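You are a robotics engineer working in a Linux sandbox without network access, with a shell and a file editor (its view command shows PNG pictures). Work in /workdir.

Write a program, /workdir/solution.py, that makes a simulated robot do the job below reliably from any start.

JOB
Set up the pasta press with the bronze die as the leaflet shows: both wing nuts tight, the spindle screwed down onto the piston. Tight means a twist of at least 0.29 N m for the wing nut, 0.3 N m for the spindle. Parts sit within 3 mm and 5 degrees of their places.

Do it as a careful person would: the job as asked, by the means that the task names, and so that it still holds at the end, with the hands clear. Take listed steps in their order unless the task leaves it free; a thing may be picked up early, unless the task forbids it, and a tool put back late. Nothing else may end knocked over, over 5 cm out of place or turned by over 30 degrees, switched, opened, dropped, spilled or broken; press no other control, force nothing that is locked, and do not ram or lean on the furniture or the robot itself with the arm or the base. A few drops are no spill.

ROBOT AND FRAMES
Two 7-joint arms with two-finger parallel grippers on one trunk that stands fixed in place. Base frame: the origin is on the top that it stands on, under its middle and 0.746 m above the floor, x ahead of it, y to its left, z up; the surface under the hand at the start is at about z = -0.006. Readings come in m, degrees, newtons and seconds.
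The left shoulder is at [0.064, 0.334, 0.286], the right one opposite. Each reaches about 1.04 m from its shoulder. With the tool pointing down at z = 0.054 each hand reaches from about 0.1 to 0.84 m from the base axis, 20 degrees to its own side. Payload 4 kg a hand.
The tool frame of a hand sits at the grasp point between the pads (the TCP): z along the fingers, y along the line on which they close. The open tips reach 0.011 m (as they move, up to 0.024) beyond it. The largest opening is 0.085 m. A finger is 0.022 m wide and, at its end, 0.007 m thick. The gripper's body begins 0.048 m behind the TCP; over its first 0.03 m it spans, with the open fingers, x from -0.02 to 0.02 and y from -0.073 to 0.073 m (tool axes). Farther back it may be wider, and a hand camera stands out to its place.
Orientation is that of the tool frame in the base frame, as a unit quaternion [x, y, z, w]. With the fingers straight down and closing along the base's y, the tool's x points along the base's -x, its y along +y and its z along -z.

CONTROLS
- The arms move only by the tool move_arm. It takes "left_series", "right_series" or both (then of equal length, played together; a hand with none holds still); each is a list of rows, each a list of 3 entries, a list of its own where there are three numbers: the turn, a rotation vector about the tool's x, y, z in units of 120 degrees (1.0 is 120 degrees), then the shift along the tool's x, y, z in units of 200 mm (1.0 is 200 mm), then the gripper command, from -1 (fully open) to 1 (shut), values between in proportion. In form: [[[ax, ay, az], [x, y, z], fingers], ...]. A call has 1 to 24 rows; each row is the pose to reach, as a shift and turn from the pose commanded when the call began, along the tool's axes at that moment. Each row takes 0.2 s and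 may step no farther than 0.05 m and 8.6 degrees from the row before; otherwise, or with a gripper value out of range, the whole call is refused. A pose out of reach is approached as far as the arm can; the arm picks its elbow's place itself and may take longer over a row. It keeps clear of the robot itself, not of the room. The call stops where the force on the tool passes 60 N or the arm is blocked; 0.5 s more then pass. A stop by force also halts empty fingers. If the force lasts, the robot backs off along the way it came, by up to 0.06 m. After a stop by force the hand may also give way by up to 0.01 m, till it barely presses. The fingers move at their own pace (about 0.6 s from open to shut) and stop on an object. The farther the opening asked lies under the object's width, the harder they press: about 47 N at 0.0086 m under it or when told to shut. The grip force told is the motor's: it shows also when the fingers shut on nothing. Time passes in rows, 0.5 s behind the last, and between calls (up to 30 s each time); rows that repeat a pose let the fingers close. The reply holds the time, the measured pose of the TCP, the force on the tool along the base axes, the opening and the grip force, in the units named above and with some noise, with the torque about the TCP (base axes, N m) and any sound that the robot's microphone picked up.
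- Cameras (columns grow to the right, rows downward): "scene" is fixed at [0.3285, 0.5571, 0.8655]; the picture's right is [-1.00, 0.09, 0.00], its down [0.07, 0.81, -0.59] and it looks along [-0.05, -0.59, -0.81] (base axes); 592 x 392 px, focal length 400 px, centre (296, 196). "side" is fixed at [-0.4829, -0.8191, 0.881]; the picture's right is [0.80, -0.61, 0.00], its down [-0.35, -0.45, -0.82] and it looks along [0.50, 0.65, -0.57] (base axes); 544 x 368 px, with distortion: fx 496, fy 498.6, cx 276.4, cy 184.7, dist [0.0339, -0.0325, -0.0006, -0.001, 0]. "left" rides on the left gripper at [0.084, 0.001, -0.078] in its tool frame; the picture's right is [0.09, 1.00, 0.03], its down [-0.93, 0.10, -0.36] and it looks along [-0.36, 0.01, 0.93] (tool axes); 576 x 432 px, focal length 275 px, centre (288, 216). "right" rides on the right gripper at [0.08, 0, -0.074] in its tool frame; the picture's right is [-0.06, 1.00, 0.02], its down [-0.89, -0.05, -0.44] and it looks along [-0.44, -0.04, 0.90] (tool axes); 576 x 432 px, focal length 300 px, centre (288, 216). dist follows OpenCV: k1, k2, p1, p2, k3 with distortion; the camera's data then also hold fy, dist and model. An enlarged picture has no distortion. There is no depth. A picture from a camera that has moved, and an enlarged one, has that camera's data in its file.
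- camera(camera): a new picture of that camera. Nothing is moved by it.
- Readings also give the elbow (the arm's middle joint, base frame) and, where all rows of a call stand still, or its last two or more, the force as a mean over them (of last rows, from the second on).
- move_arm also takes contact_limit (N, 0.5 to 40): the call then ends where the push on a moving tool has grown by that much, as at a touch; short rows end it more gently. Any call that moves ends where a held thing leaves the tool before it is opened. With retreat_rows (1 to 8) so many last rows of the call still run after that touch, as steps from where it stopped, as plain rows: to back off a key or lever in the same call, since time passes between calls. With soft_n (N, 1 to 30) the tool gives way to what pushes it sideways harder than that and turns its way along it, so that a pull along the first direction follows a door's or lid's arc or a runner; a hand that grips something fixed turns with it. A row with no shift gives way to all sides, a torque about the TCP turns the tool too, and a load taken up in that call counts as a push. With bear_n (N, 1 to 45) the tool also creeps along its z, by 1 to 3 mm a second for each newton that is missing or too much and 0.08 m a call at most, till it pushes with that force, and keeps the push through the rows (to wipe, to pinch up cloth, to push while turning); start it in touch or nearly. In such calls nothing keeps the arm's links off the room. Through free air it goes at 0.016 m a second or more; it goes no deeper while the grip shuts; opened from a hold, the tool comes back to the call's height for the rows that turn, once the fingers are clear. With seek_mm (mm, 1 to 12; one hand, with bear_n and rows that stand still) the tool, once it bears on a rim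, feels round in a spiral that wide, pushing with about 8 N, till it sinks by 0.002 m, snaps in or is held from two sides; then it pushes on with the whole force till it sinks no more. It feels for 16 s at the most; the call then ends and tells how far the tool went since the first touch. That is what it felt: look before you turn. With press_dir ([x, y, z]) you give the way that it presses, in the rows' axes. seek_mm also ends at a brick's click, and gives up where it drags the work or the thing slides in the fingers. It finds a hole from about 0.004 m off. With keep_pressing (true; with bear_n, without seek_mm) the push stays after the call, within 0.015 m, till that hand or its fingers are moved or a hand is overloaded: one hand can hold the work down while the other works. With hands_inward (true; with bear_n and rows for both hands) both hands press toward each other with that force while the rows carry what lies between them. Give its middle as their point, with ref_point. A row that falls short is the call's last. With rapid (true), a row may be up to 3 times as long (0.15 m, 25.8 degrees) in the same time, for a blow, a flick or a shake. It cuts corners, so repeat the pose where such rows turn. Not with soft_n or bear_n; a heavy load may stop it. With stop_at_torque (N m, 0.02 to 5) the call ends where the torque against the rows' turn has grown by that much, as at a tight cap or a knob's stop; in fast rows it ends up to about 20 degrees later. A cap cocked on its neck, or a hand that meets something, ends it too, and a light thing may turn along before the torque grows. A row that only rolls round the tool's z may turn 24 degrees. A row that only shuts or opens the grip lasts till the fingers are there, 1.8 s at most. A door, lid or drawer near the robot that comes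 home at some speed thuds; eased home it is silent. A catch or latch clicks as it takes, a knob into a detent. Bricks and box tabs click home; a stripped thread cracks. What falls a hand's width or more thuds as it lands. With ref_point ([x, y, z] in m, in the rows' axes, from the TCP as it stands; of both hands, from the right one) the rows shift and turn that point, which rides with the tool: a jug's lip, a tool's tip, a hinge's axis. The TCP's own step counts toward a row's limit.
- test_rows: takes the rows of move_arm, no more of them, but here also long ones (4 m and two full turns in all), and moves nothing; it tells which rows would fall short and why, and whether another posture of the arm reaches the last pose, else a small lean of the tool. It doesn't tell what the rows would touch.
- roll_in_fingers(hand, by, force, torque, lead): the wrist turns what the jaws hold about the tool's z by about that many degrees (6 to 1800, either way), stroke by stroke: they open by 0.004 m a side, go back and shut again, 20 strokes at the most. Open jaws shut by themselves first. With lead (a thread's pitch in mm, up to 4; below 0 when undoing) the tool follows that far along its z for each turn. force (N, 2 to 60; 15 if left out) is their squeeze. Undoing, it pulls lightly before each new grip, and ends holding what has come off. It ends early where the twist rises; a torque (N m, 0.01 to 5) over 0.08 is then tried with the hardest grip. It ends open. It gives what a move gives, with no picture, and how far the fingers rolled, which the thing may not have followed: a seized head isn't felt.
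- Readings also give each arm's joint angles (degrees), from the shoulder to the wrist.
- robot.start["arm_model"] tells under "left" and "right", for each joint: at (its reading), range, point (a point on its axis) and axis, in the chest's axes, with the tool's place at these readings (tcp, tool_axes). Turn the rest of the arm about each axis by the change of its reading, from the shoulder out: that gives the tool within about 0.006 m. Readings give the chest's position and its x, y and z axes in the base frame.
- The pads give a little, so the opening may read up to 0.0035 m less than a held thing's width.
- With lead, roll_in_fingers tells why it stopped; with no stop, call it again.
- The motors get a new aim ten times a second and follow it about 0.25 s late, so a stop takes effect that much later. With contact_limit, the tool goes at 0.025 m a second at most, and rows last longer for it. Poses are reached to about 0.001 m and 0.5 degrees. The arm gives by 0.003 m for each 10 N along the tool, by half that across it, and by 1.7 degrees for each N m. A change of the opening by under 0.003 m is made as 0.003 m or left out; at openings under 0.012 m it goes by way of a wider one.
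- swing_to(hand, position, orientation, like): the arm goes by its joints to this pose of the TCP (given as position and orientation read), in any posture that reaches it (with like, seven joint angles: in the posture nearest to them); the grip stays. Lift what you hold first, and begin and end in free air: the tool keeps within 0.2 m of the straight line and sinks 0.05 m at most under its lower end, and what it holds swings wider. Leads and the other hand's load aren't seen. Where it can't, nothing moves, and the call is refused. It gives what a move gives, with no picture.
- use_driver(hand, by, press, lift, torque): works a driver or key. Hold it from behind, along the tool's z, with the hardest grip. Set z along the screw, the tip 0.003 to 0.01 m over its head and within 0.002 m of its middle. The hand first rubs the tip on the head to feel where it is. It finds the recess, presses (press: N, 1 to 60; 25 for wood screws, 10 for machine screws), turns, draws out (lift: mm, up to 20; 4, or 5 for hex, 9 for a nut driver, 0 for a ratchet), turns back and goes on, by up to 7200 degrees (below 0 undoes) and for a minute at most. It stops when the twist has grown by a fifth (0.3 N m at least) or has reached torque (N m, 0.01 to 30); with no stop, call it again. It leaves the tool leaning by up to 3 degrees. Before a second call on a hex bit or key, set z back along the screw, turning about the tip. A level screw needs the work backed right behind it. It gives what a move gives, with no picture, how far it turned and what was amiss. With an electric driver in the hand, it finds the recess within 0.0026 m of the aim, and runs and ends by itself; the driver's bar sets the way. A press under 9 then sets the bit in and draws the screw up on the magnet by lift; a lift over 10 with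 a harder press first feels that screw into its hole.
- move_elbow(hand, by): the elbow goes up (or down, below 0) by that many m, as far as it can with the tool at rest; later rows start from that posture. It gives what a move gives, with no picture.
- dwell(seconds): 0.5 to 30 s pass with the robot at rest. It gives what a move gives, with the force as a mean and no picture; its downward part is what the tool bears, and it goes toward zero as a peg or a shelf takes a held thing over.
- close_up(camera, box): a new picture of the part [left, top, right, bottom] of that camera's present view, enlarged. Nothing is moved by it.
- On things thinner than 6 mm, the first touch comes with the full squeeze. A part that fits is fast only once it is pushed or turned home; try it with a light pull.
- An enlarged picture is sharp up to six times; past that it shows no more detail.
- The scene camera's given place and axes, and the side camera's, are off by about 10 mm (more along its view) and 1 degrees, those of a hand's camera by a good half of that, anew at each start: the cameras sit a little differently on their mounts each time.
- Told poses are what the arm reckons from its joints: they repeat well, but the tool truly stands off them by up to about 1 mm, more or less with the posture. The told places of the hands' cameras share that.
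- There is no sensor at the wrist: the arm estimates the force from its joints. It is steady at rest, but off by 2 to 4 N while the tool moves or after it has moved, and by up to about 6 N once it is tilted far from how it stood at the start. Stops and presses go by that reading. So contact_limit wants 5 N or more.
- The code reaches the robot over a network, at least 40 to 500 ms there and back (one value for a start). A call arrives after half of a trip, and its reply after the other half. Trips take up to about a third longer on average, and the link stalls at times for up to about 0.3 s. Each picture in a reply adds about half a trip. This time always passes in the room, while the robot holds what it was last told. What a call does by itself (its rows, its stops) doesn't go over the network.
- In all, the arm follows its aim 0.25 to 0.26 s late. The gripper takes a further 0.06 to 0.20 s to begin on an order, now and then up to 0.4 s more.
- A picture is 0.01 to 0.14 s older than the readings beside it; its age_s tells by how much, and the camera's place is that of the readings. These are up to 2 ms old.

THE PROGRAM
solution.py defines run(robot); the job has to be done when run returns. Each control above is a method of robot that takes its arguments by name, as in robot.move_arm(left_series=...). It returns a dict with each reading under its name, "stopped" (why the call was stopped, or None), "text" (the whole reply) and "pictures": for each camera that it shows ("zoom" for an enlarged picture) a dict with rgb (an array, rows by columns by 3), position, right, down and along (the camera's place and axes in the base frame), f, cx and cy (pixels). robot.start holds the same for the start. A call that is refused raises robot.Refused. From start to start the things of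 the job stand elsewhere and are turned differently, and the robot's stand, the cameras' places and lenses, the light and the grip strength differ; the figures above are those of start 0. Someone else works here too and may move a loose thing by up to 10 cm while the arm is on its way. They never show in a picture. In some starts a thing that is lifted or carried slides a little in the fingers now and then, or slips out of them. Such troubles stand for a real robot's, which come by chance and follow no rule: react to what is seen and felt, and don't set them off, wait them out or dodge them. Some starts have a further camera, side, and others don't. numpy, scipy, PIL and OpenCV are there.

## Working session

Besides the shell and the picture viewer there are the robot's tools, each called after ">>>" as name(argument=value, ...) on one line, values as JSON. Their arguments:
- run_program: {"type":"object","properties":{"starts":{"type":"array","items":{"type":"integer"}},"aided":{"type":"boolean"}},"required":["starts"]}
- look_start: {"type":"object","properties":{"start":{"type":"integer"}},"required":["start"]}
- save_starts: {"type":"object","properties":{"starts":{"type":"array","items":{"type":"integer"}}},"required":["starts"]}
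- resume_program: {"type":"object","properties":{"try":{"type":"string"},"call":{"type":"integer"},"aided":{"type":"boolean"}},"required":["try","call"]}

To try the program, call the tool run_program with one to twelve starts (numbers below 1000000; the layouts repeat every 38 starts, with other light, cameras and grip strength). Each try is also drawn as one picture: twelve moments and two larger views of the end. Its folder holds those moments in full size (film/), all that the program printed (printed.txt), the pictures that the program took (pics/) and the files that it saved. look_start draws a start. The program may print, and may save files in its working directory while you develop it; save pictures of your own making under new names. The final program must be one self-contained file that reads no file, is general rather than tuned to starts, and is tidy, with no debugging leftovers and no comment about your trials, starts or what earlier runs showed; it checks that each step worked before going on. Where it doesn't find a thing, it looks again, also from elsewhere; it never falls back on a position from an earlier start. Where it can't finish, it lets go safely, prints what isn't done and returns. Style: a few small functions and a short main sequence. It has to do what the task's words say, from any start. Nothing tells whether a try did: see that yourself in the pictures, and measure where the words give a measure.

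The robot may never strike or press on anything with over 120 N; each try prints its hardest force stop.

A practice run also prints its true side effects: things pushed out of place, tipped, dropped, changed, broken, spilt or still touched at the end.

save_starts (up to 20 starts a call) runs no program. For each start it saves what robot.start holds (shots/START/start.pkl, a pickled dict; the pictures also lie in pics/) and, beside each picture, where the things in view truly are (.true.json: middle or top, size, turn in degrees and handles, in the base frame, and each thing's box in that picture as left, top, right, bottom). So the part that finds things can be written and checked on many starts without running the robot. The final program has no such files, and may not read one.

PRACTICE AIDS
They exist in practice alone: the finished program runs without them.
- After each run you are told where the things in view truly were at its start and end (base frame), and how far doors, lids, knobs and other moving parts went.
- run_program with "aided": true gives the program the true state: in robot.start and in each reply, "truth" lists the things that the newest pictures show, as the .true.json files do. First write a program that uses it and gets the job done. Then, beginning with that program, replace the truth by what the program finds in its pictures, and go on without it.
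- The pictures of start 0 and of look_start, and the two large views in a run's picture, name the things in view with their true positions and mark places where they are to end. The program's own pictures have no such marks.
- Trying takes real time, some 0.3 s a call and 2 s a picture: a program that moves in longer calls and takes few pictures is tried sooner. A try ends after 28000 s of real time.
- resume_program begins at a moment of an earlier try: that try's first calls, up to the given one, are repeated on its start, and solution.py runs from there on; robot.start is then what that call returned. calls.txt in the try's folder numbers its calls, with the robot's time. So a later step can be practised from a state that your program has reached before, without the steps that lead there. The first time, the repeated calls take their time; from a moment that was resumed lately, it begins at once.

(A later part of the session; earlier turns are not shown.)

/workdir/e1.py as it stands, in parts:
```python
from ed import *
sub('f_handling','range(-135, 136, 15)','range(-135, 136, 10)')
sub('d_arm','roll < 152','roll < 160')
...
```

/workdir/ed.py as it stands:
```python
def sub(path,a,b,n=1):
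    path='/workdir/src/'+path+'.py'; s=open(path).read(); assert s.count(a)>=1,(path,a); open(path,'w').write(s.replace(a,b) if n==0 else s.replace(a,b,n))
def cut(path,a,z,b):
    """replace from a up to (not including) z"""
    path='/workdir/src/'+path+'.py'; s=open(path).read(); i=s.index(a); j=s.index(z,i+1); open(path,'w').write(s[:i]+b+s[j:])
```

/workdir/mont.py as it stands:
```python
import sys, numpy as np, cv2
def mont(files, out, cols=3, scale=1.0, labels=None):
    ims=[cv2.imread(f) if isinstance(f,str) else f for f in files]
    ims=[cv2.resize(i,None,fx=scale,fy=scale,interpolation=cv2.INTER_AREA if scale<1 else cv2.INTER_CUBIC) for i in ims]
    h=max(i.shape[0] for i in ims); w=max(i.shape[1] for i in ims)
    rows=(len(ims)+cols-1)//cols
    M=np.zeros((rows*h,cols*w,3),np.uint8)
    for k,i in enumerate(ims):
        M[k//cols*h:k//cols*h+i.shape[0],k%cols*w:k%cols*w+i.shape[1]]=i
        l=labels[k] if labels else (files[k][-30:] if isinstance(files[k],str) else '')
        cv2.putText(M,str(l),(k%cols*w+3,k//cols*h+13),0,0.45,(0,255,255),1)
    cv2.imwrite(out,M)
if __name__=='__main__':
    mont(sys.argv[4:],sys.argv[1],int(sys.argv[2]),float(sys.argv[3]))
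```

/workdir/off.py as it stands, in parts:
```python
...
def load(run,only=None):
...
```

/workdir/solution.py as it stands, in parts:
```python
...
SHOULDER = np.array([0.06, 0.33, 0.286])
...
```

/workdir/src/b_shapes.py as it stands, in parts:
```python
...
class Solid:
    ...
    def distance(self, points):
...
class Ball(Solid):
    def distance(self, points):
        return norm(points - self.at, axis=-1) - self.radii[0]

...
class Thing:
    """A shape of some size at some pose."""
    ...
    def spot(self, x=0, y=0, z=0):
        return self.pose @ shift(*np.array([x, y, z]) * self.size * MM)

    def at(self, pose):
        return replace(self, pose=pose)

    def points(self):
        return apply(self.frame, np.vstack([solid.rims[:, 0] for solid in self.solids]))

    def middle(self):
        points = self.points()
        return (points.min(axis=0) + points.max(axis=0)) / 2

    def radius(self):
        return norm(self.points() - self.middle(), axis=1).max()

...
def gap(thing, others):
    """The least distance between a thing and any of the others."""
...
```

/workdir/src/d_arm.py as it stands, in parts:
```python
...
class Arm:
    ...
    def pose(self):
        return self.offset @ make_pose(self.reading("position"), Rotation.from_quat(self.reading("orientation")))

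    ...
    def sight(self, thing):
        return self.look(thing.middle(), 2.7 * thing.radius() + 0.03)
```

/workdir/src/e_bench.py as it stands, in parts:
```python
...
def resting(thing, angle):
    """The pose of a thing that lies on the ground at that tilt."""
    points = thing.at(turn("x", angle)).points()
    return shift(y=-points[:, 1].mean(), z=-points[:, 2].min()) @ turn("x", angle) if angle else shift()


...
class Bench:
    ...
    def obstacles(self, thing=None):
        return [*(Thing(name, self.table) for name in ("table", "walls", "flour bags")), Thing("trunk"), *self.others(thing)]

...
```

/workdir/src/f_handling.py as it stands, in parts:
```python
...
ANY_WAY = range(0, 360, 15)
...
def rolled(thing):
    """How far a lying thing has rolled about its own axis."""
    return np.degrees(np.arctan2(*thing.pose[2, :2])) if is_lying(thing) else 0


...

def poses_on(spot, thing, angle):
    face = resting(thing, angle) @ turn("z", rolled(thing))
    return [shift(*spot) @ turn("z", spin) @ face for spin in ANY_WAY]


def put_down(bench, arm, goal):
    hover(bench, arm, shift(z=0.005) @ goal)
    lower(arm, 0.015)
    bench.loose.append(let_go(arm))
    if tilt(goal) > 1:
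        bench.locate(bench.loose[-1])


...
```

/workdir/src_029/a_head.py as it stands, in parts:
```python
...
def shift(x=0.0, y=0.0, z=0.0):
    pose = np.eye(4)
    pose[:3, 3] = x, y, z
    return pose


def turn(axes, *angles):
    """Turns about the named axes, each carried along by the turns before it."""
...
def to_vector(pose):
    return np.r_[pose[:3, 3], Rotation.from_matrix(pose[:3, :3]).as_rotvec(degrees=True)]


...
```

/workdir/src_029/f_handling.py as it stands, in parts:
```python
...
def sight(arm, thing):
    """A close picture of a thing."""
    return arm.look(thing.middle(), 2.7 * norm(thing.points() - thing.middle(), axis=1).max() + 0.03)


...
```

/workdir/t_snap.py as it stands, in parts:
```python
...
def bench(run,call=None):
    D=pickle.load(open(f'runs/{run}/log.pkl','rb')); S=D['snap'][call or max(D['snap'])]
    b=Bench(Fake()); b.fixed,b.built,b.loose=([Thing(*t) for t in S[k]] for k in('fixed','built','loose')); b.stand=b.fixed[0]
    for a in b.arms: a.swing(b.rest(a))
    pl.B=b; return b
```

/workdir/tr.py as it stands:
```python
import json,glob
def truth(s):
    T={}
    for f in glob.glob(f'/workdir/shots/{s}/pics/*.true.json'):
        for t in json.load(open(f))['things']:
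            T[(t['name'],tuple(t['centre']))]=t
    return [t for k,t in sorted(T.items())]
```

```bash
cd /workdir && export OMP_NUM_THREADS=1 && cp /tmp/src_bak_067/f_handling.py src/f_handling.py && cp /tmp/src_bak_067/b_shapes.py src/b_shapes.py && python3 - <<'E'
from ed import *
sub('d_arm','2.7 * thing.radius() + 0.03','2.7 * norm(thing.points() - thing.middle(), axis=1).max() + 0.03')
cut('f_handling','def poses_on(','def put_down','''def poses_on(bench, spot, thing, angle):
    """The poses at that tilt in which a thing has room on a spot."""
    _, *others = bench.obstacles(thing)
    face = resting(thing, angle) @ turn("z", rolled(thing))
    poses = [shift(*spot) @ turn("z", spin) @ face for spin in ANY_WAY]
    return [pose for pose in poses if gap(thing.at(pose), others) > 0.004]


''')
sub('f_handling','poses_on(spot,','poses_on(bench, spot,',0)
E
cat build.py; python3 build.py dev; (time timeout 570 python3 pl.py 0 0 1 2 3 4 5 6 7 8 9 10 11 12 13 14 15 16 17 18 19 20 21 22 23 24 25 26 27 > /tmp/pl0.txt) 2>&1 | grep real; cut -c1-220 /tmp/pl0.txt
```

```text
import sys,glob
parts=sorted(glob.glob('/workdir/src/[a-w]_*.py'))+[f'/workdir/src/{n}.py' for n in sys.argv[1:]]
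open('/workdir/solution.py','w').write(''.join(open(p).read() for p in parts).rstrip()+'\n')
real	8m30.305s
0/0 17s br:r0 | ba:l0 | pi:l0 | yo:r0w42 | wi:l0 | wi:l0 | sp:r31 ->43,3 l0
0/1 22s br:r0 | ba:l0 | pi:l0 | yo:l0w45 | wi:r5 ->28,27 r0 | wi:r5 ->28,27 r0 | sp:r0
0/2 25s br:r0 | ba:r0 | pi:l0 | yo:r0w30 | wi:r0 | wi:r0 | sp:l31 ->24,-23 l0
0/3 63s br:r5 ->42,4 l0 | ba:l0 | pi:l0 | yo:l0w41 | wi:r0 | wi:r0 | sp:l14 ->37,2T86 l31 ->41,6 l0
0/4 18s br:l0 | ba:r0 (fly 22 stand unreach 4) | pi:r0 | yo:l0w44 | wi:r0 | wi:r0 | sp:l0
0/5 17s br:r0 | ba:l0 | pi:l0 | yo:r0w43 | wi:r0 | wi:r0 | sp:r31 ->14,15 r0
0/6 42s br:r0 | ba:l0 | pi:l10 ->41,5 l0 | yo:l0w31 | wi:r0 | wi:r0 | sp:l0
0/7 18s br:r0 | ba:(fly 6 trunk unreach 3) r0 | pi:l0 | yo:l0w41 | wi:l0 | wi:r0 | sp:r31 ->45,0 r0
0/8 33s br:l0 | ba:l0 | pi:r0 | yo:r0w45 | wi:r35 ->37,-19 r0 | wi:l10 ->37,-19 r0 | sp:r31 ->40,2 l0
0/9 23s br:l0 | ba:l0 | pi:r0 | yo:r0w41 | wi:r0 | wi:r0 | sp:l31 ->43,1 l0
0/10 37s br:r0 | ba:l15 ->46,7 l0 | pi:l0 | yo:l0w43 | wi:r0 | wi:r0 | sp:r31 ->46,9 l0
0/11 66s br:r5 ->49,1 l0 | ba:r0 | pi:l0 | yo:l0w44 | wi:r0 | wi:r0 | sp:l1 ->18,-20T86 l31 ->25,-20 l0
0/12 23s br:r0 | ba:r0 | pi:r0 | yo:l0w41 | wi:r0 | wi:r5 ->30,15 r0 | sp:r31 ->30,15 r0
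0/13 18s br:r0 (fly 14 stand unreach 2) | ba:r0 | pi:l0 | yo:r0w42 | wi:r0 | wi:r0 | sp:l31 ->47,0 l0
0/14 17s br:r0 | ba:l0 | pi:r0 | yo:l0w42 | wi:l0 | wi:r0 | sp:r31 ->42,0 r0
0/15 48s br:r0 | ba:l0 | pi:l0 | yo:l0w43 | wi:r0 | wi:r0 | sp:r6 ->23,32T86 r31 ->28,27 r0
0/16 17s br:r0 | ba:l0 | pi:r0 | yo:r0w42 | wi:r0 | wi:r0 | sp:r31 ->43,1 r0
0/17 26s br:l0 | ba:r0 | pi:l0 | yo:l10w30 ->28,27 r0w44 | wi:r0 | wi:r0 | sp:r31 ->28,27 r0
0/18 63s br:l0 | ba:r0 | pi:r0 | yo:l0w42 | wi:l0 | wi:r0 | sp:r1 ->48,4T86 l31 ->44,0 l0
0/19 68s br:r0 | ba:l15 ->42,-1 r0 | pi:l0 | yo:l0w42 | wi:r0 | wi:r0 | sp:r9 ->21,-10T86 (fly 24 wing nut unreach 2) l31 ->21,-16 l0
0/20 15s br:l0 | ba:l0 | pi:r0 | yo:r0w44 | wi:r0 | wi:r0 | sp:l0
0/21 56s br:l0 | ba:r0 | pi:[the right arm finds no clear way] l15 ->32,7 l0 | yo:r0w41 | wi:r0 | wi:r0 | sp:r31 ->32,7 r0
0/22 46s br:r0 | ba:l0 | pi:r0 | yo:l0w45 | wi:l0 | wi:l0 | sp:r24 ->43,4T86 l31 ->43,11 l0
0/23 44s br:r0 | ba:l0 | pi:r0 | yo:l5w45 ->45,29 l0w45 | wi:r0 | wi:r0 | sp:l4 ->45,36T86 l31 ->45,29 l0
0/24 22s br:l0 | ba:l0 | pi:l0 | yo:l0w44 | wi:r0 | wi:r0 | sp:r31 ->43,0 r0
0/25 55s br:r0 | ba:l10 ->38,4 l0 | pi:l0 | yo:l0w44 | wi:r0 | wi:r0 | sp:r14 ->23,-14T86 l31 ->16,-14 l0
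0/26 45s br:l0 | ba:r0 | pi:r0 | yo:l0w45 | wi:r0 | wi:r0 | sp:r4 ->22,30T86 r31 ->27,25 r0
0/27 41s br:l0 | ba:l0 | pi:l0 | yo:l0w43 | wi:r0 | wi:r0 | sp:r1 ->28,35T86 r31 ->28,29 r0
```

```bash
cd /workdir; cp -r src /tmp/src_bak_068; python3 build.py dev; cat sm.sh; cat src/dev.py
```

```text
#!/bin/bash
# short summary of runs: sm.sh 028
for d in /workdir/runs/$1*; do echo "== $(basename $d)"; grep "Trouble\|CRASH\|Error\|^END\|Not done\|set up\|seek_mm\|< seat False\|sound\|left the tool" $d/printed.txt | sed "s/ F\[.*g[0-9.]* / /; s/stopped in row [0-9]* ([a-z]* hand)://; s/{'bear_n': \([0-9]*\), 'seek_mm': 4}/seek\1/" | cut -c1-150; grep "^< gauge" $d/printed.txt | awk '{printf "%.2f ",$3*1000} END{print ""}'; grep ^BUILT $d/printed.txt | cut -c7- | tr -s ' ' | tr '\n' ';'; echo; done


# ---- dev hooks
import pickle, time, os
LOG=[]; FITS=[]; T0=time.time()
def V(p):
    v=to_vector(p); yaw=np.degrees(np.arctan2(p[1,0],p[0,0])); return f"[{v[0]*1e3:.1f} {v[1]*1e3:.1f} {v[2]*1e3:.1f} yaw {yaw:.1f} tilt {tilt(p):.1f}]"
_pi=Picture.__init__
def _pinit(self,data,arm):
    _pi(self,data,arm); self.n=len(LOG)
    LOG.append(dict({k:v for k,v in data.items() if k!='rgb'},jpg=cv2.imencode('.png',data['rgb'])[1],side=arm.side,reply={k:v for k,v in arm.reply.items() if k not in('pictures','text','arm_model')},err=arm.camera_error))
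Picture.__init__=_pinit
def TT(t): return (t.name,t.pose.copy(),t.size)
_fit=fit
def fit(thing,pictures,freedom,slack,others=(),pivot=None):
    p0=thing.pose; rec=dict(thing=TT(thing),pics=[p.n for p in pictures],freedom=freedom,slack=slack,others=[TT(o) for o in others if o.name in SHAPES],pivot=pivot)
    q=_fit(thing,pictures,freedom,slack,others,pivot); rec.update(out=TT(thing),q=q); FITS.append(rec)
    print(f"   fit#{len(FITS)-1} {thing.name} p{[p.n for p in pictures]} q={q:.2f} {V(thing.pose)} moved {((thing.pose-p0)[:3,3]*1e3).round(1)} s={thing.size:.3f}")
    return q
_find=Map.find
def _f(self,thing,*a,**k):
    t=time.time(); r=_find(self,thing,*a,**k); print(f"   find {thing.name} {r[0]:.2f} {V(r[1].pose)} {time.time()-t:.1f}s"); return r
Map.find=_f
class Spy:
    def __init__(s,r): s._r=r; s.n=0; s.t=0; s.side='left'; s.elbow=(9,)
    def __getattr__(s,k):
        f=getattr(s._r,k)
        if k in('start','Refused'): return f
        def g(**kw):
            s.n+=1; r=f(**kw); s.t=r.get('time',s.t)
            if 'left_elbow' in r and BENCH and BENCH[-1].arms[0].walls: s.elbow=min(s.elbow,*[(round(float(BENCH[-1].arms[0].walls.distance(np.array(r[h+'_elbow']))),3),h,s.n) for h in('left','right')])
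            opts={a:b for a,b in kw.items() if not a.endswith('series')}
            if k in('move_arm','roll_in_fingers','dwell') and (opts or r['stopped'] or 'sound' in r['text'] or len(kw.get('left_series') or kw.get('right_series'))==1 and 'holds_tight' in [f.name for f in __import__('traceback').extract_stack()]):
                side=kw.get('hand') or ('left' if 'left_series' in kw else 'right' if 'right_series' in kw else s.side); s.side=side
                p=make_pose(r[side+'_position'],Rotation.from_quat(r[side+'_orientation']))
                extra={a:b for a,b in r.items() if not a.startswith(('left','right','chest','text','pictures','time','stopped','truth'))}
                print(f"   c{s.n} t{s.t:.0f} {side[0]} {opts} {V(p)} F{r[side+'_wrist_force']} T{r[side+'_torque']} w{r[side+'_gripper_width']*1e3:.1f} g{r[side+'_grasp_force']}",(r['stopped'] or '')[:90],extra or '')
            if k=='test_rows' and 'short' in r['text']: print('   ',r['text'])
            return r
        return g
_ar=Arm.run
def _arun(self,poses,**o):
    r=_ar(self,poses,**o)
    if not o and (r or apart(self.pose,poses[-1])>.002):
        t=self.reply['text']; print(f"   SHORT c{SPY.n} {self.side} want {V(poses[-1])} is {V(self.pose)} q{self.reading('joint angles').round()} model{self.joints_for(self.pose).round()} F{self.reading('wrist_force')} | {t[:t.find('time')][:200]!r}")
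    return r
Arm.run=_arun
SNAP={}; BENCH=[]
_bi=Bench.__init__
def _binit(self,robot): _bi(self,robot); BENCH.append(self)
Bench.__init__=_binit
def snap():
    b=BENCH[-1]
    SNAP[SPY.n]=dict(fixed=[TT(t) for t in b.fixed],built=[TT(t) for t in b.built],loose=[TT(t) for t in b.loose],arms=[(a.camera_error,a.offset,a.grip,a.load and TT(a.load),a.mount,a.focal) for a in b.arms])
def restore(robot):
    import base64
    S,st=pickle.loads(base64.b64decode(STATE)); SPY.n=CALL
    b=Bench(type('R',(),dict(start=st)))
    b.fixed,b.built,b.loose=([Thing(*t) for t in S[k]] for k in('fixed','built','loose')); b.stand=b.fixed[0]
    for a,(a.camera_error,a.cast,a.grip,l,a.mount,a.focal) in zip(b.arms,S['arms']): a.load=l and Thing(*l); a.offset=np.eye(4) if a.cast is None else a.cast; a.robot=robot; a.reply=robot.start
    SPY.start=st
    return b
def _wrap(name):
    f=globals().get(name)
    if not f: return
    def sh(a): return f"{a.name}{V(a.pose)}" if isinstance(a,Thing) else f"grasp {a.arm.side} w{a.width*1e3:.0f} {V(a.pose)}" if type(a).__name__=='Grasp' else V(a) if getattr(a,'shape',0)==(4,4) else ' '.join(map(sh,a)) if isinstance(a,tuple) else f"{a:.5f}" if isinstance(a,float) else str(a) if isinstance(a,(str,int,bool,np.bool_)) or a is None else ''
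    def g(*a,**k):
        print(f"> {name} c{SPY.n} t{SPY.t:.0f} r{time.time()-T0:.0f}",sh(a)); snap(); r=f(*a,**k); snap()
        if r is not None: print(f"< {name}",sh(r))
        return r
    globals()[name]=g
for _n in 'pick seat let_go put_down install recover gauge wind run_down tighten'.split(): _wrap(_n)
STEPS=[(s[0],globals()[s[1].__name__],*s[2:]) for s in STEPS]
_run=run
def run(robot):
    global SPY
    SPY=Spy(robot)
    np.set_printoptions(suppress=True,linewidth=200)
    try: _run(SPY)
    except Exception:
        import traceback; print('CRASH',traceback.format_exc())
    finally:
        st=dict(SPY.start); st['pictures']={k:v for k,v in st['pictures'].items() if k in('left','right')}
        pickle.dump(dict(start=st,pics=LOG,fits=FITS,snap=SNAP),open('log.pkl','wb'))
        for t in BENCH[-1].built: print('BUILT',t.name,apply(inv(BENCH[-1].stand.frame),t.pose[:3,3]).round(1),round(tilt(t.pose),1))
        print('END',SPY.elbow,f"c{SPY.n} t{SPY.t:.0f} r{time.time()-T0:.0f} cpu{time.process_time():.0f} mem{__import__('resource').getrusage(0).ru_maxrss//1024}")
        print(' '*2500)
```

>>> run_program(starts=[114,119,126,131])

```text
start 114: the program ran to its end; ended at 1621 s after 888 calls; force stops 0; side effects: none; picture: runs/068_start114/film.png
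truly, at the start (base frame, m): bronze die middle [0.089, 0.075, 0.001], turned 174.0 degrees; loaded barrel middle [0.406, 0.305, 0.03], turned 147.0 degrees; piston middle [0.391, 0.14, 0.011], turned 81.0 degrees; yoke middle [0.38, -0.106, 0.008], turned -52.0 degrees; wing nut middle [0.248, -0.236, 0.037], turned -178.0 degrees; wing nut middle [0.243, -0.284, 0.037], turned 12.0 degrees; spindle middle [0.166, -0.331, 0.004], turned 64.0 degrees; leaflet middle [0.588, 0.045, 0.12], turned -100.0 degrees; flour bag middle [0.552, -0.428, 0.093]; parts block middle [0.245, -0.209, 0.014], turned -75.0 degrees; steel ribbon die middle [0.377, 0.222, 0.001], turned -55.0 degrees
truly, at the end (base frame, m): bronze die middle [0.253, 0.061, 0.049], turned -171.0 degrees; loaded barrel middle [0.254, 0.061, 0.084], turned 102.0 degrees; piston middle [0.254, 0.06, 0.114], turned 67.0 degrees; yoke middle [0.254, 0.062, 0.134], turned 84.0 degrees; wing nut middle [0.259, 0.114, 0.142], turned -50.0 degrees; wing nut middle [0.248, 0.008, 0.142], turned 29.0 degrees; spindle middle [0.254, 0.061, 0.175], turned -129.0 degrees; flour bag middle [0.552, -0.428, 0.093]; flour bag middle [0.565, -0.576, 0.093]; parts block middle [0.245, -0.209, 0.014], turned -75.0 degrees

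start 119: the program ran to its end; ended at 2018 s after 982 calls; force stops 0; side effects: none; picture: runs/068_start119/film.png
truly, at the start (base frame, m): bronze die middle [0.196, 0.18, 0.007], turned -25.0 degrees; loaded barrel middle [0.53, 0.296, 0.037], turned -63.0 degrees; piston middle [0.377, 0.342, 0.018], turned -166.0 degrees; yoke middle [0.449, 0.013, 0.015], turned 38.0 degrees; wing nut middle [0.406, -0.207, 0.045], turned 176.0 degrees; wing nut middle [0.407, -0.262, 0.045], turned -146.0 degrees; spindle middle [0.206, -0.243, 0.011], turned -175.0 degrees; parts block middle [0.426, -0.192, 0.021], turned -91.0 degrees; leaflet middle [0.655, -0.052, 0.125], turned -94.0 degrees; steel ribbon die middle [0.408, 0.258, 0.007], turned -43.0 degrees
truly, at the end (base frame, m): bronze die middle [0.33, 0.048, 0.057], turned -55.0 degrees; loaded barrel middle [0.33, 0.048, 0.092], turned -109.0 degrees; piston middle [0.33, 0.048, 0.124], turned 144.0 degrees; yoke middle [0.33, 0.049, 0.144], turned 88.0 degrees; wing nut middle [0.331, 0.104, 0.153], turned 60.0 degrees; wing nut middle [0.328, -0.006, 0.152], turned 157.0 degrees; spindle middle [0.33, 0.049, 0.186], turned 95.0 degrees; parts block middle [0.426, -0.192, 0.021], turned -91.0 degrees

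start 126: the program ran to its end; ended at 2130 s after 1248 calls; force stops 0; side effects: none; picture: runs/068_start126/film.png
truly, at the start (base frame, m): bronze die middle [0.393, -0.128, -0.002], turned 83.0 degrees; loaded barrel middle [0.273, 0.074, 0.027], turned 166.0 degrees; piston middle [0.211, 0.163, 0.009], turned -84.0 degrees; yoke middle [0.105, -0.144, 0.006], turned 62.0 degrees; wing nut middle [0.282, -0.409, 0.034], turned -97.0 degrees; wing nut middle [0.268, -0.481, 0.034], turned -152.0 degrees; spindle middle [0.444, -0.336, 0.002], turned -165.0 degrees; parts block middle [0.26, -0.405, 0.011], turned -78.0 degrees; leaflet middle [0.623, -0.094, 0.122], turned -92.0 degrees; flour bag middle [0.647, -0.577, 0.089], turned -85.0 degrees; steel ribbon die middle [0.354, -0.051, -0.002], turned -40.0 degrees
truly, at the end (base frame, m): bronze die middle [0.287, -0.198, 0.046], turned 98.0 degrees; loaded barrel middle [0.287, -0.198, 0.08], turned 162.0 degrees; piston middle [0.287, -0.198, 0.11], turned -129.0 degrees; yoke middle [0.287, -0.198, 0.129], turned 90.0 degrees; wing nut middle [0.288, -0.25, 0.137], turned 29.0 degrees; wing nut middle [0.286, -0.145, 0.137], turned 82.0 degrees; spindle middle [0.287, -0.198, 0.169], turned 111.0 degrees; flour bag middle [0.647, -0.577, 0.089], turned -85.0 degrees; flour bag middle [0.691, -0.729, 0.089], turned -101.0 degrees

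start 131: the program ran to its end; ended at 1607 s after 873 calls; force stops 0; side effects: none; picture: runs/068_start131/film.png
truly, at the start (base frame, m): bronze die middle [0.534, 0.292, -0.002], turned 165.0 degrees; loaded barrel middle [0.274, 0.154, 0.029], turned -12.0 degrees; piston middle [0.343, 0.194, 0.009], turned -78.0 degrees; yoke middle [0.205, -0.371, 0.006], turned 112.0 degrees; wing nut middle [0.367, -0.289, 0.037], turned -86.0 degrees; wing nut middle [0.38, -0.364, 0.037], turned 161.0 degrees; spindle middle [0.511, -0.362, 0.002], turned -144.0 degrees; parts block middle [0.371, -0.301, 0.012], turned -96.0 degrees; leaflet middle [0.588, -0.018, 0.122], turned -103.0 degrees; steel ribbon die middle [0.404, 0.105, -0.002], turned -131.0 degrees
truly, at the end (base frame, m): bronze die middle [0.299, -0.087, 0.049], turned 120.0 degrees; loaded barrel middle [0.299, -0.088, 0.086], turned -27.0 degrees; piston middle [0.299, -0.088, 0.118], turned -109.0 degrees; yoke middle [0.298, -0.087, 0.139], turned 91.0 degrees; wing nut middle [0.297, -0.03, 0.148], turned -135.0 degrees; wing nut middle [0.299, -0.143, 0.148], turned -22.0 degrees; spindle middle [0.298, -0.087, 0.182], turned -154.0 degrees; flour bag middle [0.649, -0.612, 0.091]; parts block middle [0.371, -0.301, 0.012], turned -96.0 degrees; flour bag middle [0.678, -0.462, 0.091]
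```

```bash
cd /workdir; ./sm.sh 068; for d in runs/068*; do echo == $d; grep "stop_at_torque" $d/printed.txt | grep "torque against\|stopped\|grown" | sed "s/ F\[[^]]*\]//; s/stopped in row//" | cut -c1-170; done
```

```text
== 068_start114
The press is set up.
END (0.226, 'right', 732) c888 t1621 r1849 cpu176 mem329
6.31 2.77 0.87 0.55 6.17 2.76 0.78 0.35 -0.51 0.41 0.20 14.84 4.97 1.17 0.92 
bronze die [ 0.4 -0. 51. ] 0.1;barrel [-0.7 -0.2 55.8] 0.2;piston [ -1.2 -1. 108.1] 0.2;yoke [ 0.6 -0.3 131.4] 0.1;wing nut [ 55.7 0.3 144. ] 0.0;wing nut [-55.9 -0.3 143.4] 0.0;spindle [ 0.4 -0.3 144.3] 0.0;
== 068_start119
Trouble: the spindle is no longer where it was
The press is set up.
END (0.278, 'left', 784) c982 t2018 r2266 cpu190 mem330
6.94 3.12 0.57 7.26 2.88 0.63 0.57 -0.66 0.58 0.10 14.69 4.58 1.06 0.81 
bronze die [ 0.7 0. 51. ] 0.4;barrel [-0.7 -0.3 56.5] 0.2;piston [ -1.1 -0.7 108.3] 0.3;yoke [ -0.1 -0.3 132.1] 0.1;wing nut [ 55.8 -0. 144.5] 0.0;wing nut [-55.7 -0.7 143.4] 0.0;spindle [ -0.1 -0.2 144.9] 0.0;
== 068_start126
   c195 t278 r {} [273.0 74.0 104.4 yaw 61.3 tilt 179.7] left the tool; the commanded pose is now the 
Trouble: the right arm stopped:  the held thing left the tool; the commanded pose is now the measured one
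   c256 t377 r {} [196.7 73.0 127.4 yaw 165.2 tilt 158.5] left the tool; the commanded pose is now the {'heard': 'thud'}
Trouble: the right arm stopped:  the held thing left the tool; the commanded pose is now the measured one
Trouble: the barrel is no longer where it was
   c439 t644 l {} [330.2 176.2 238.6 yaw -29.7 tilt 179.9] left the tool; the commanded pose is now the  {'heard': 'thud'}
Trouble: the left arm stopped:  the held thing left the tool; the commanded pose is now the measured one
   c1056 t1785 r {} [440.7 -326.9 61.6 yaw 104.4 tilt 148.6] left the tool; the commanded pose is now the 
Trouble: the right arm stopped:  the held thing left the tool; the commanded pose is now the measured one
The press is set up.
END (0.066, 'left', 266) c1248 t2130 r2212 cpu263 mem332
5.96 2.77 0.88 0.60 6.27 2.82 0.99 0.40 -0.24 0.47 0.12 10.67 3.84 1.24 0.75 
bronze die [-0.2 -0.5 51.1] 0.4;barrel [-0.1 0.4 56.1] 0.2;piston [ 0.2 -0.4 108.2] 0.1;yoke [ -0. -0.1 132.3] 0.4;wing nut [ 56. -0.2 144.4] 0.0;wing nut [-56.4 0.1 144.2] 0.0;spindle [ -0.1 -0.1 145.1] 0.0;
== 068_start131
The press is set up.
END (0.219, 'left', 113) c873 t1607 r1812 cpu161 mem324
6.03 2.57 0.73 0.26 5.80 2.57 0.71 0.43 -0.38 0.24 0.15 15.91 4.60 1.16 1.21 
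bronze die [-0.4 -0.4 51.1] 0.2;barrel [ 0.6 -0.2 56.2] 0.3;piston [ -1.2 -1. 108.2] 0.2;yoke [ -0.5 1. 131.5] 0.2;wing nut [ 55.4 0.7 143.8] 0.0;wing nut [-56.4 0.8 143.7] 0.0;spindle [ -0.7 1. 144.7] 0.0;
== runs/068_start114
   c629 t1124 l {'stop_at_torque': 0.2300000000000001, 'bear_n': 5} [247.8 7.9 158.3 yaw -170.0 tilt 179.6] T[0.09, 0.11, 0.13] w16.0 g57.5  8 (left hand): the torque gre
   c630 t1129 l {'stop_at_torque': 0.8} [248.0 8.0 158.1 yaw -179.8 tilt 179.5] T[0.34, -0.18, 0.5] w16.0 g58.8  15 (left hand): the torque grew by the amount asked; the 
   c672 t1224 l {'stop_at_torque': 0.2, 'bear_n': 5} [258.8 114.3 159.2 yaw -75.6 tilt 179.9] T[0.46, 0.04, 0.32] w16.0 g60.3  2 (left hand): the torque grew by the amoun
   c673 t1227 l {'stop_at_torque': 0.8} [258.8 114.3 159.1 yaw -78.7 tilt 179.7] T[0.32, 0.26, 0.5] w16.0 g61.3  7 (left hand): the torque grew by the amount asked; the c
   c870 t1590 l {'stop_at_torque': 0.30000000000000004, 'bear_n': 5} [253.6 61.5 223.2 yaw 17.6 tilt 179.8] T[0.3, 0.18, -0.07] w24.3 g54.1  12 (left hand): the torque gr
   c871 t1591 l {'stop_at_torque': 0.8} [253.6 61.5 223.2 yaw 17.5 tilt 179.8] T[0.29, 0.22, 0.02] w24.3 g53.4  4 (left hand): the torque grew by the amount asked; the co
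== runs/068_start119
   c632 t1287 r {'stop_at_torque': 0.2, 'bear_n': 5} [328.9 -6.2 169.3 yaw -48.7 tilt 179.7] T[0.03, 0.03, 0.07] w16.4 g39.2  2 (right hand): the torque grew by the amoun
   c633 t1290 r {'stop_at_torque': 0.8} [328.8 -6.1 169.2 yaw -52.1 tilt 179.7] T[-0.09, -0.02, 0.41] w16.4 g40.7  6 (right hand): the torque grew by the amount asked; th
   c681 t1414 l {'stop_at_torque': 0.32999999999999996, 'bear_n': 5} [331.1 103.6 168.6 yaw -149.4 tilt 179.8] T[-0.28, -0.1, 0.42] w16.8 g42.1  6 (left hand): the torque
   c682 t1416 l {'stop_at_torque': 0.8} [331.1 103.6 168.5 yaw -150.6 tilt 179.6] T[-0.35, 0.05, 0.66] w16.8 g42.4  5 (left hand): the torque grew by the amount asked; th
   c964 t1978 l {'stop_at_torque': 0.73, 'bear_n': 5} [329.9 48.3 234.3 yaw -120.0 tilt 179.8] T[-0.2, -0.01, 0.44] w25.2 g40.3  11 (left hand): the torque grew by the am
   c965 t1980 l {'stop_at_torque': 0.8} [330.0 48.7 234.4 yaw -120.0 tilt 179.8] T[-0.14, -0.01, 0.4] w25.2 g41.0  4 (left hand): the torque grew by the amount asked; the
== runs/068_start126
   c950 t1589 r {'stop_at_torque': 0.8, 'bear_n': 5} [288.2 -249.9 153.9 yaw 52.6 tilt 179.9] T[0.15, 0.07, 0.29] w15.6 g62.3  8 (right hand): the torque grew by the amou
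   c957 t1609 r {'stop_at_torque': 0.8, 'bear_n': 5} [288.3 -250.2 154.4 yaw 4.4 tilt 179.8] T[0.25, 0.27, -0.02] w15.6 g50.0  20 (right hand): the torque grew by the amo
   c958 t1612 r {'stop_at_torque': 0.8} [288.2 -250.2 154.4 yaw 0.5 tilt 179.7] T[-0.04, -0.23, 0.54] w15.6 g50.5  8 (right hand): the torque grew by the amount asked; th
   c998 t1698 r {'stop_at_torque': 0.8, 'bear_n': 5} [286.3 -145.0 154.8 yaw 77.2 tilt 179.8] T[0.41, 0.0, 0.36] w16.0 g52.2  5 (right hand): the torque grew by the amoun
   c1005 t1714 r {'stop_at_torque': 0.8, 'bear_n': 5} [286.2 -145.8 155.5 yaw 54.4 tilt 179.6] T[0.58, -0.14, 0.22] w15.6 g62.0  7 (right hand): the torque grew by the am
   c1006 t1715 r {'stop_at_torque': 0.8} [286.2 -145.8 155.5 yaw 54.7 tilt 179.6] T[-0.27, -0.33, 0.23] w15.6 g62.3  3 (right hand): the torque grew by the amount asked; 
   c1230 t2098 r {'stop_at_torque': 0.8, 'bear_n': 5} [287.4 -198.6 218.0 yaw 110.4 tilt 179.9] T[0.13, -0.06, 0.31] w24.5 g57.4  21 (right hand): the torque grew by the 
   c1231 t2099 r {'stop_at_torque': 0.8} [287.4 -198.6 217.9 yaw 109.3 tilt 179.9] T[0.27, -0.25, 0.14] w24.5 g57.2  5 (right hand): the torque grew by the amount asked; 
== runs/068_start131
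   c628 t1133 r {'stop_at_torque': 0.6300000000000001, 'bear_n': 5} [299.6 -143.2 162.3 yaw -52.2 tilt 179.7] T[0.13, -0.02, 0.26] w17.6 g32.5  16 (right hand): the torqu
   c629 t1135 r {'stop_at_torque': 0.8} [299.6 -143.2 162.3 yaw -53.0 tilt 179.7] T[0.2, 0.1, 0.24] w17.6 g32.7  4 (right hand): the torque grew by the amount asked; the 
   c662 t1203 r {'stop_at_torque': 0.45000000000000007, 'bear_n': 5} [297.4 -29.8 162.7 yaw 35.5 tilt 179.8] T[0.0, 0.21, 0.34] w17.3 g36.0  17 (right hand): the torque g
   c669 t1220 r {'stop_at_torque': 0.8, 'bear_n': 5} [297.7 -29.9 162.8 yaw 14.5 tilt 179.7] T[-0.13, 0.09, 0.53] w17.6 g36.6  6 (right hand): the torque grew by the amou
   c670 t1222 r {'stop_at_torque': 0.8} [297.7 -30.0 162.8 yaw 13.2 tilt 179.8] T[-0.09, 0.07, 0.6] w17.6 g36.1  5 (right hand): the torque grew by the amount asked; the 
   c855 t1574 r {'stop_at_torque': 0.27, 'bear_n': 5} [298.4 -86.7 230.0 yaw -8.6 tilt 179.9] T[-0.03, 0.21, 0.16] w25.9 g35.2  2 (right hand): the torque grew by the amo
   c856 t1575 r {'stop_at_torque': 0.8} [298.4 -86.8 230.0 yaw -8.5 tilt 179.9] T[-0.05, 0.19, 0.19] w25.6 g34.8  3 (right hand): the torque grew by the amount asked; the
```

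View /workdir/runs/068_start126/film.png

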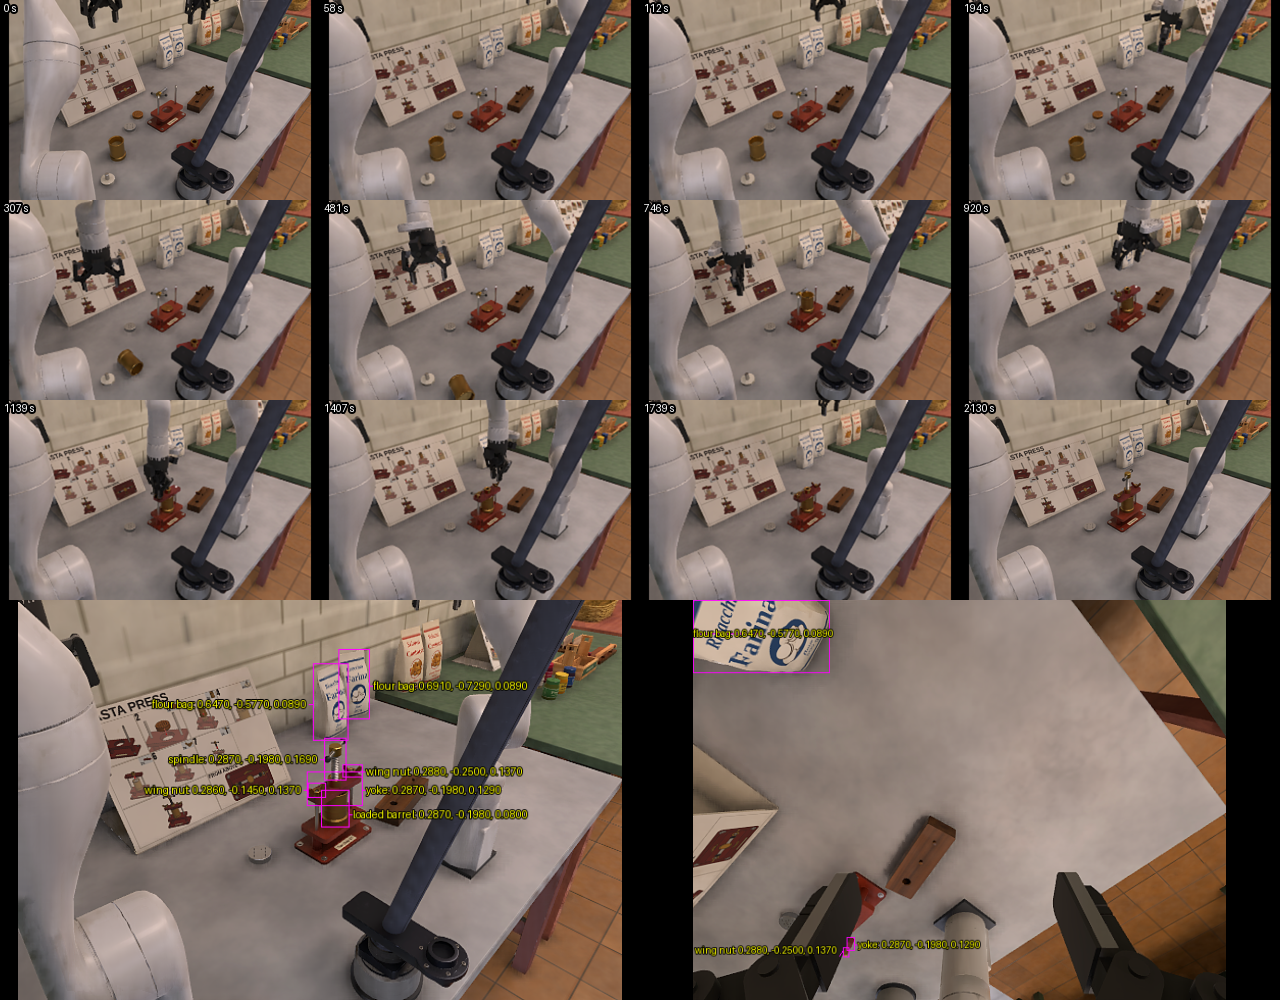

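```bash
cd /workdir && sed -n 258,272p runs/068_start126/calls.txt | cut -c1-200; grep -n "c25[0-9] \|c26[0-9] \|c27[0-9] " runs/068_start126/printed.txt | cut -c1-260; grep -h ^END runs/06[5-8]*/printed.txt
```

```text
258 378.6 s move_arm
259 380.1 s move_arm
260 386.3 s move_arm
261 387.9 s move_arm
262 389.5 s swing_to
263 389.6 s test_rows
264 390.1 s test_rows
265 395.5 s move_arm
266 398.8 s move_arm
267 398.9 s close_up
268 399.1 s test_rows
269 399.3 s test_rows
270 404.5 s move_arm
271 404.6 s close_up
272 406.4 s close_up
450:> pick c250 t368 r387  barrel[233.7 75.1 20.6 yaw -94.9 tilt 92.0] grasp right w50 [0.0 9.6 48.8 yaw -90.0 tilt 125.0]
451:   c251 t371 r {'contact_limit': 8} [184.3 79.8 28.5 yaw 174.6 tilt 142.9] F[0.1, -0.4, -0.8] T[-0.02, -0.15, 0.11] w62.6 g0.2  
455:> put_down c254 t374 r393   [410.0 140.0 -7.8 yaw -165.0 tilt 0.0]
456:   c256 t377 r {} [196.7 73.0 127.4 yaw 165.2 tilt 158.5] F[-0.4, 0.1, 0.2] T[-0.08, -0.06, 0.11] w40.5 g0.0 stopped in row 8 (right hand): the held thing left the tool; the commanded pose is now the {'heard': 'thud'}
457:   SHORT c256 right want [412.7 130.3 66.0 yaw 104.3 tilt 124.7] is [197.2 72.6 127.6 yaw 165.2 tilt 158.5] q[ 55.  42. -49. 104.  54.  70.  36.] model[ 86.  31.   0. 105.  27.  51.  60.] F[-0.4  0.1  0.2] | ''
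459:> recover c256 t377 r397 
END c1148 t1775 r1922 cpu304 mem339
END c843 t1597 r1577 cpu183 mem327
END c992 t1704 r1724 cpu229 mem343
END c1110 t1721 r1797 cpu258 mem332
END (0.212, 'left', 806) c955 t1674 r2243 cpu299 mem336
END (0.258, 'left', 109) c960 t1888 r2276 cpu238 mem336
END (0.072, 'left', 115) c914 t1799 r2240 cpu257 mem336
END (0.265, 'right', 651) c818 t1458 r1881 cpu212 mem340
END (0.198, 'left', 900) c1049 t1832 r2382 cpu313 mem338
END (0.251, 'left', 189) c953 t1669 r2102 cpu220 mem334
END (0.112, 'left', 118) c947 t1664 r2106 cpu233 mem334
END (0.185, 'left', 113) c1026 t1753 r2248 cpu258 mem324
END (0.226, 'right', 732) c888 t1621 r1849 cpu176 mem329
END (0.278, 'left', 784) c982 t2018 r2266 cpu190 mem330
END (0.066, 'left', 266) c1248 t2130 r2212 cpu263 mem332
END (0.219, 'left', 113) c873 t1607 r1812 cpu161 mem324
```

```bash
cd /workdir && ls shots/12/pics shots/50/pics; python3 mont.py v/a.png 2 1.2 shots/12/pics/*scene.png shots/12/pics/*side.png shots/12/pics/*left.png shots/50/pics/*scene.png shots/50/pics/*left.png 2>&1 | tail -1
```

```text
shots/12/pics:
000_left.json
000_left.png
000_left.true.json
000_right.json
000_right.png
000_right.true.json
000_scene.json
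000_scene.png
000_scene.true.json
000_side.json
000_side.png
000_side.true.json

shots/50/pics:
000_left.json
000_left.png
000_left.true.json
000_right.json
000_right.png
000_right.true.json
000_scene.json
000_scene.png
000_scene.true.json
000_side.json
000_side.png
000_side.true.json
```

View /workdir/v/a.png

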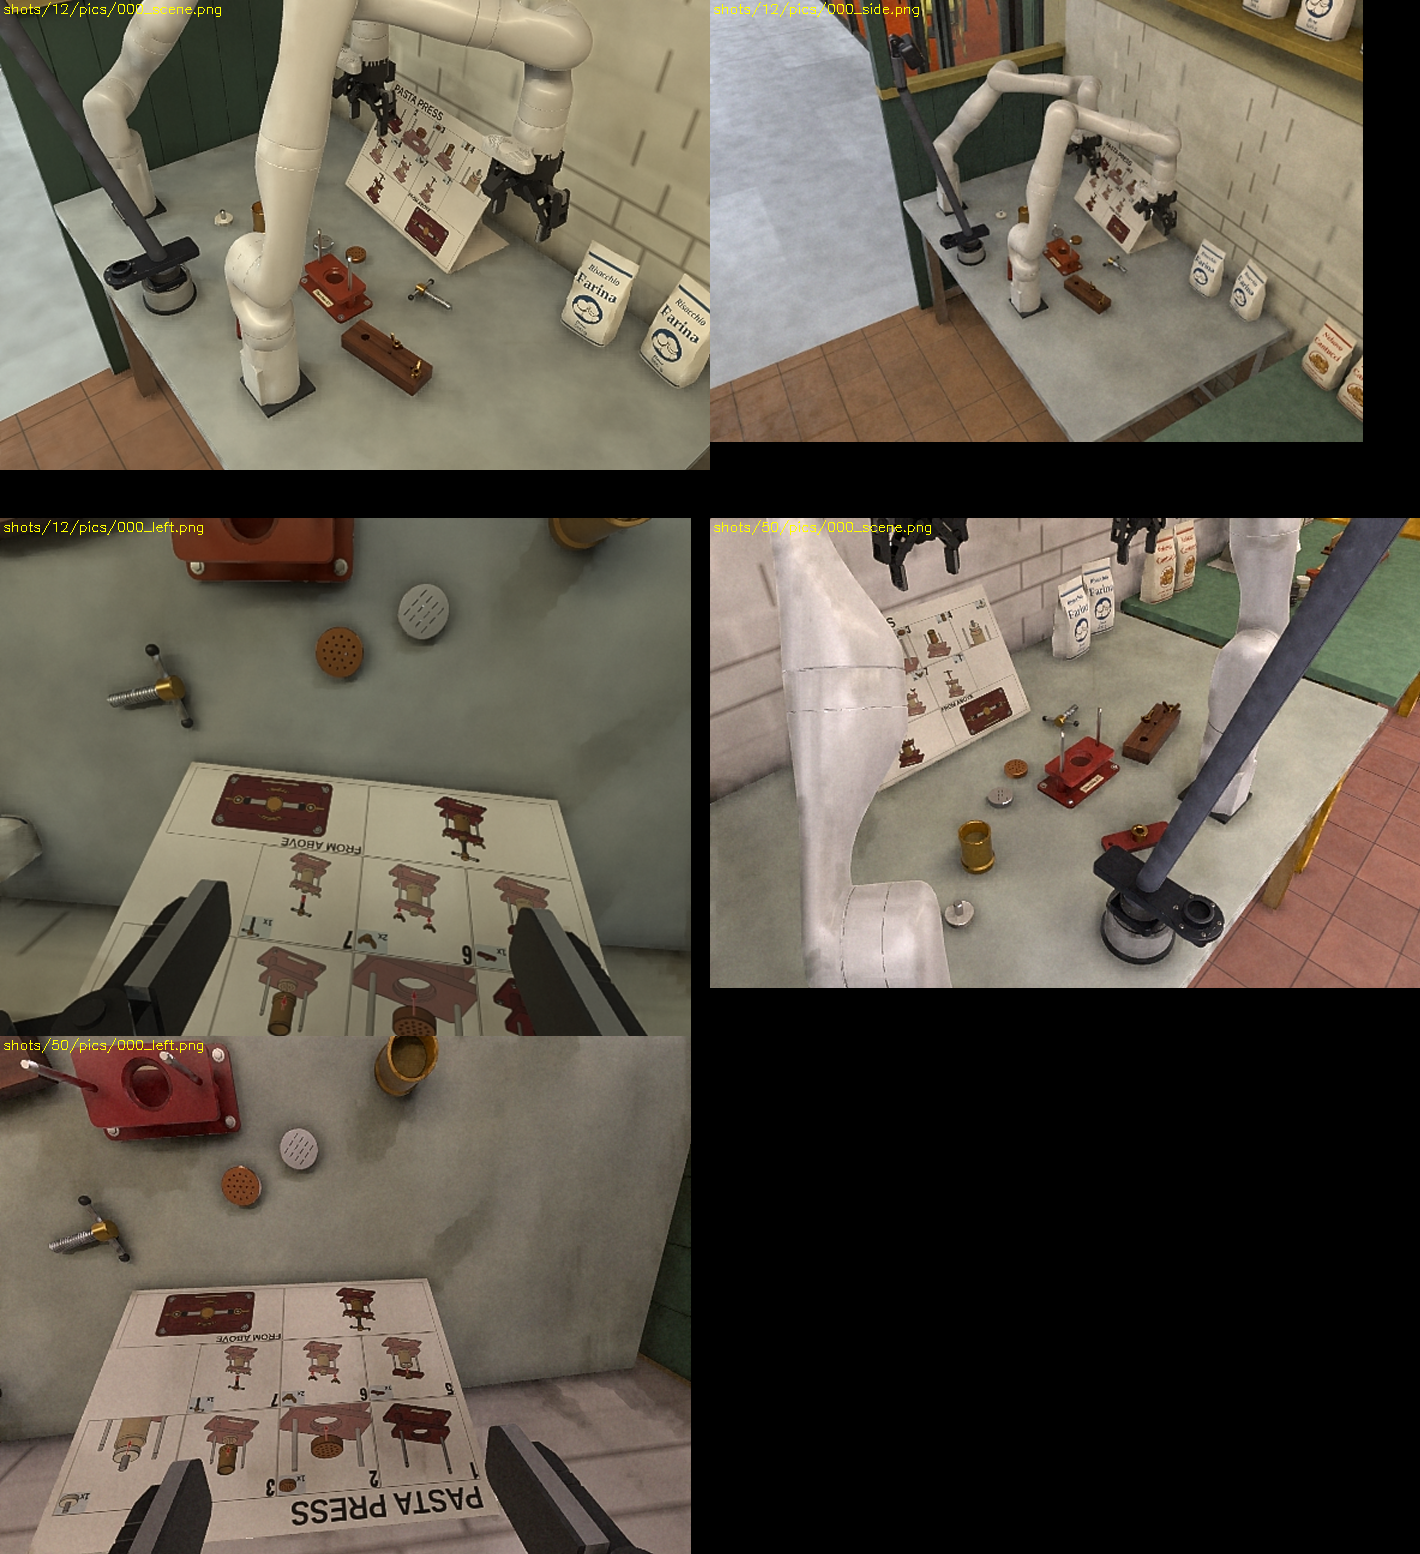

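```bash
cd /workdir && cat off.py | head -40; python3 - <<'E'
import pickle,numpy as np,glob
from off import *
for run in ['068_start126']+[d[5:] for d in sorted(glob.glob('runs/067*'))][2:3]:
    L=pickle.load(open(f'runs/{run}/log.pkl','rb'))
    S=list(L['snap'].values())[0]; st=Thing(*S['fixed'][0]); W=Thing('walls',st.pose@turn('z',-90))
    print(run,st.pose[:3,3].round(3),to_vector(st.pose)[5].round(), 'shoulder-wall',W.distance(SHOULDER).round(3), 'start elbow',W.distance(np.array(L['start']['left_elbow'])).round(3))
    for n,p in enumerate(L['pics']):
        if p['side']=='left':
            e=np.array(p['reply']['left_elbow']); d=W.distance(e)
            if d<.11: print(n,d.round(3),e,np.round(p['reply']['left_joint angles']),p['reply']['left_position'])
E
```

```text
"""offline helpers: load a run's log.pkl as Pictures"""
import glob, pickle, types, time, sys
exec(''.join(open(p).read() for p in sorted(glob.glob('/workdir/src/[a-w]_*.py'))))
from tr import truth
from mont import mont
np.set_printoptions(suppress=True,precision=4,linewidth=200)
def V(p):
    v=to_vector(p); yaw=np.degrees(np.arctan2(p[1,0],p[0,0])); return f"[{v[0]*1e3:.1f} {v[1]*1e3:.1f} {v[2]*1e3:.1f} yaw {yaw:.1f} tilt {tilt(p):.1f}]"
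def load(run,only=None):
    global D
    D=pickle.load(open(f'/workdir/runs/{run}/log.pkl','rb'))
    robot=types.SimpleNamespace(start=D['start'])
    arms={s:Arm(robot,s) for s in('left','right')}; P=[]
    for i,d in enumerate(D['pics']):
        if only is not None and i not in only: P.append(None); continue
        a=arms[d['side']]; a.reply=d['reply']; d['rgb']=cv2.imdecode(d['jpg'],1); a.camera_error=d['err']
        P.append(Picture(d,a))
    load.fits=D.get('fits'); load.robot=robot; load.D=D
    return arms,P
def draw(pic,things,k=1,others=(),col=(0,255,0)):
    im=cv2.resize((255*np.clip(pic.image[...,::-1]/255.,0,1)**.7).astype(np.uint8),None,fx=k,fy=k,interpolation=cv2.INTER_CUBIC if k>=1 else cv2.INTER_AREA)
    for t in things:
        for u,v in (pic.project(t.edges(pic.camera[:3,3],[pic.hand,*others] if t.name!='hand' else [])[:,0])+.5)*k:
            if 0<=u<im.shape[1] and 0<=v<im.shape[0]: im[int(v),int(u)]=col
    return im
def show(run,ks,cols=3,k=.8):
    arms,P=load(run); ims=[]; L=[]
    for i in ks:
        f=load.fits[i]; ims.append(draw(P[f['pics'][-1]],[Thing(*f['out'])],k,[Thing(*o) for o in f['others']])); L.append(f"#{i} {f['q']:.2f}")
    mont(ims,'v/a.png',cols,1,L)
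if __name__=='__main__':
    show(sys.argv[1],[int(x) for x in sys.argv[2:]],*((2,1.2) if len(sys.argv)<5 else (3,.8) if len(sys.argv)<12 else (4,.6)))
068_start126 [ 0.288 -0.199 -0.008] 91.0 shoulder-wall 0.127 start elbow 0.3
68 0.085 [0.323  0.3771 0.6108] [ -8.  40. -74.  98.  10.  78. 103.] [0.244, 0.0557, 0.2556]
067_start135 [ 0.289 -0.114 -0.002] 141.0 shoulder-wall 0.204 start elbow 0.228
25 0.067 [-0.0609  0.3972  0.6829] [ 26. -19. -24. 108.  -8.  90.  70.] [0.1369, 0.1528, 0.3706]
```

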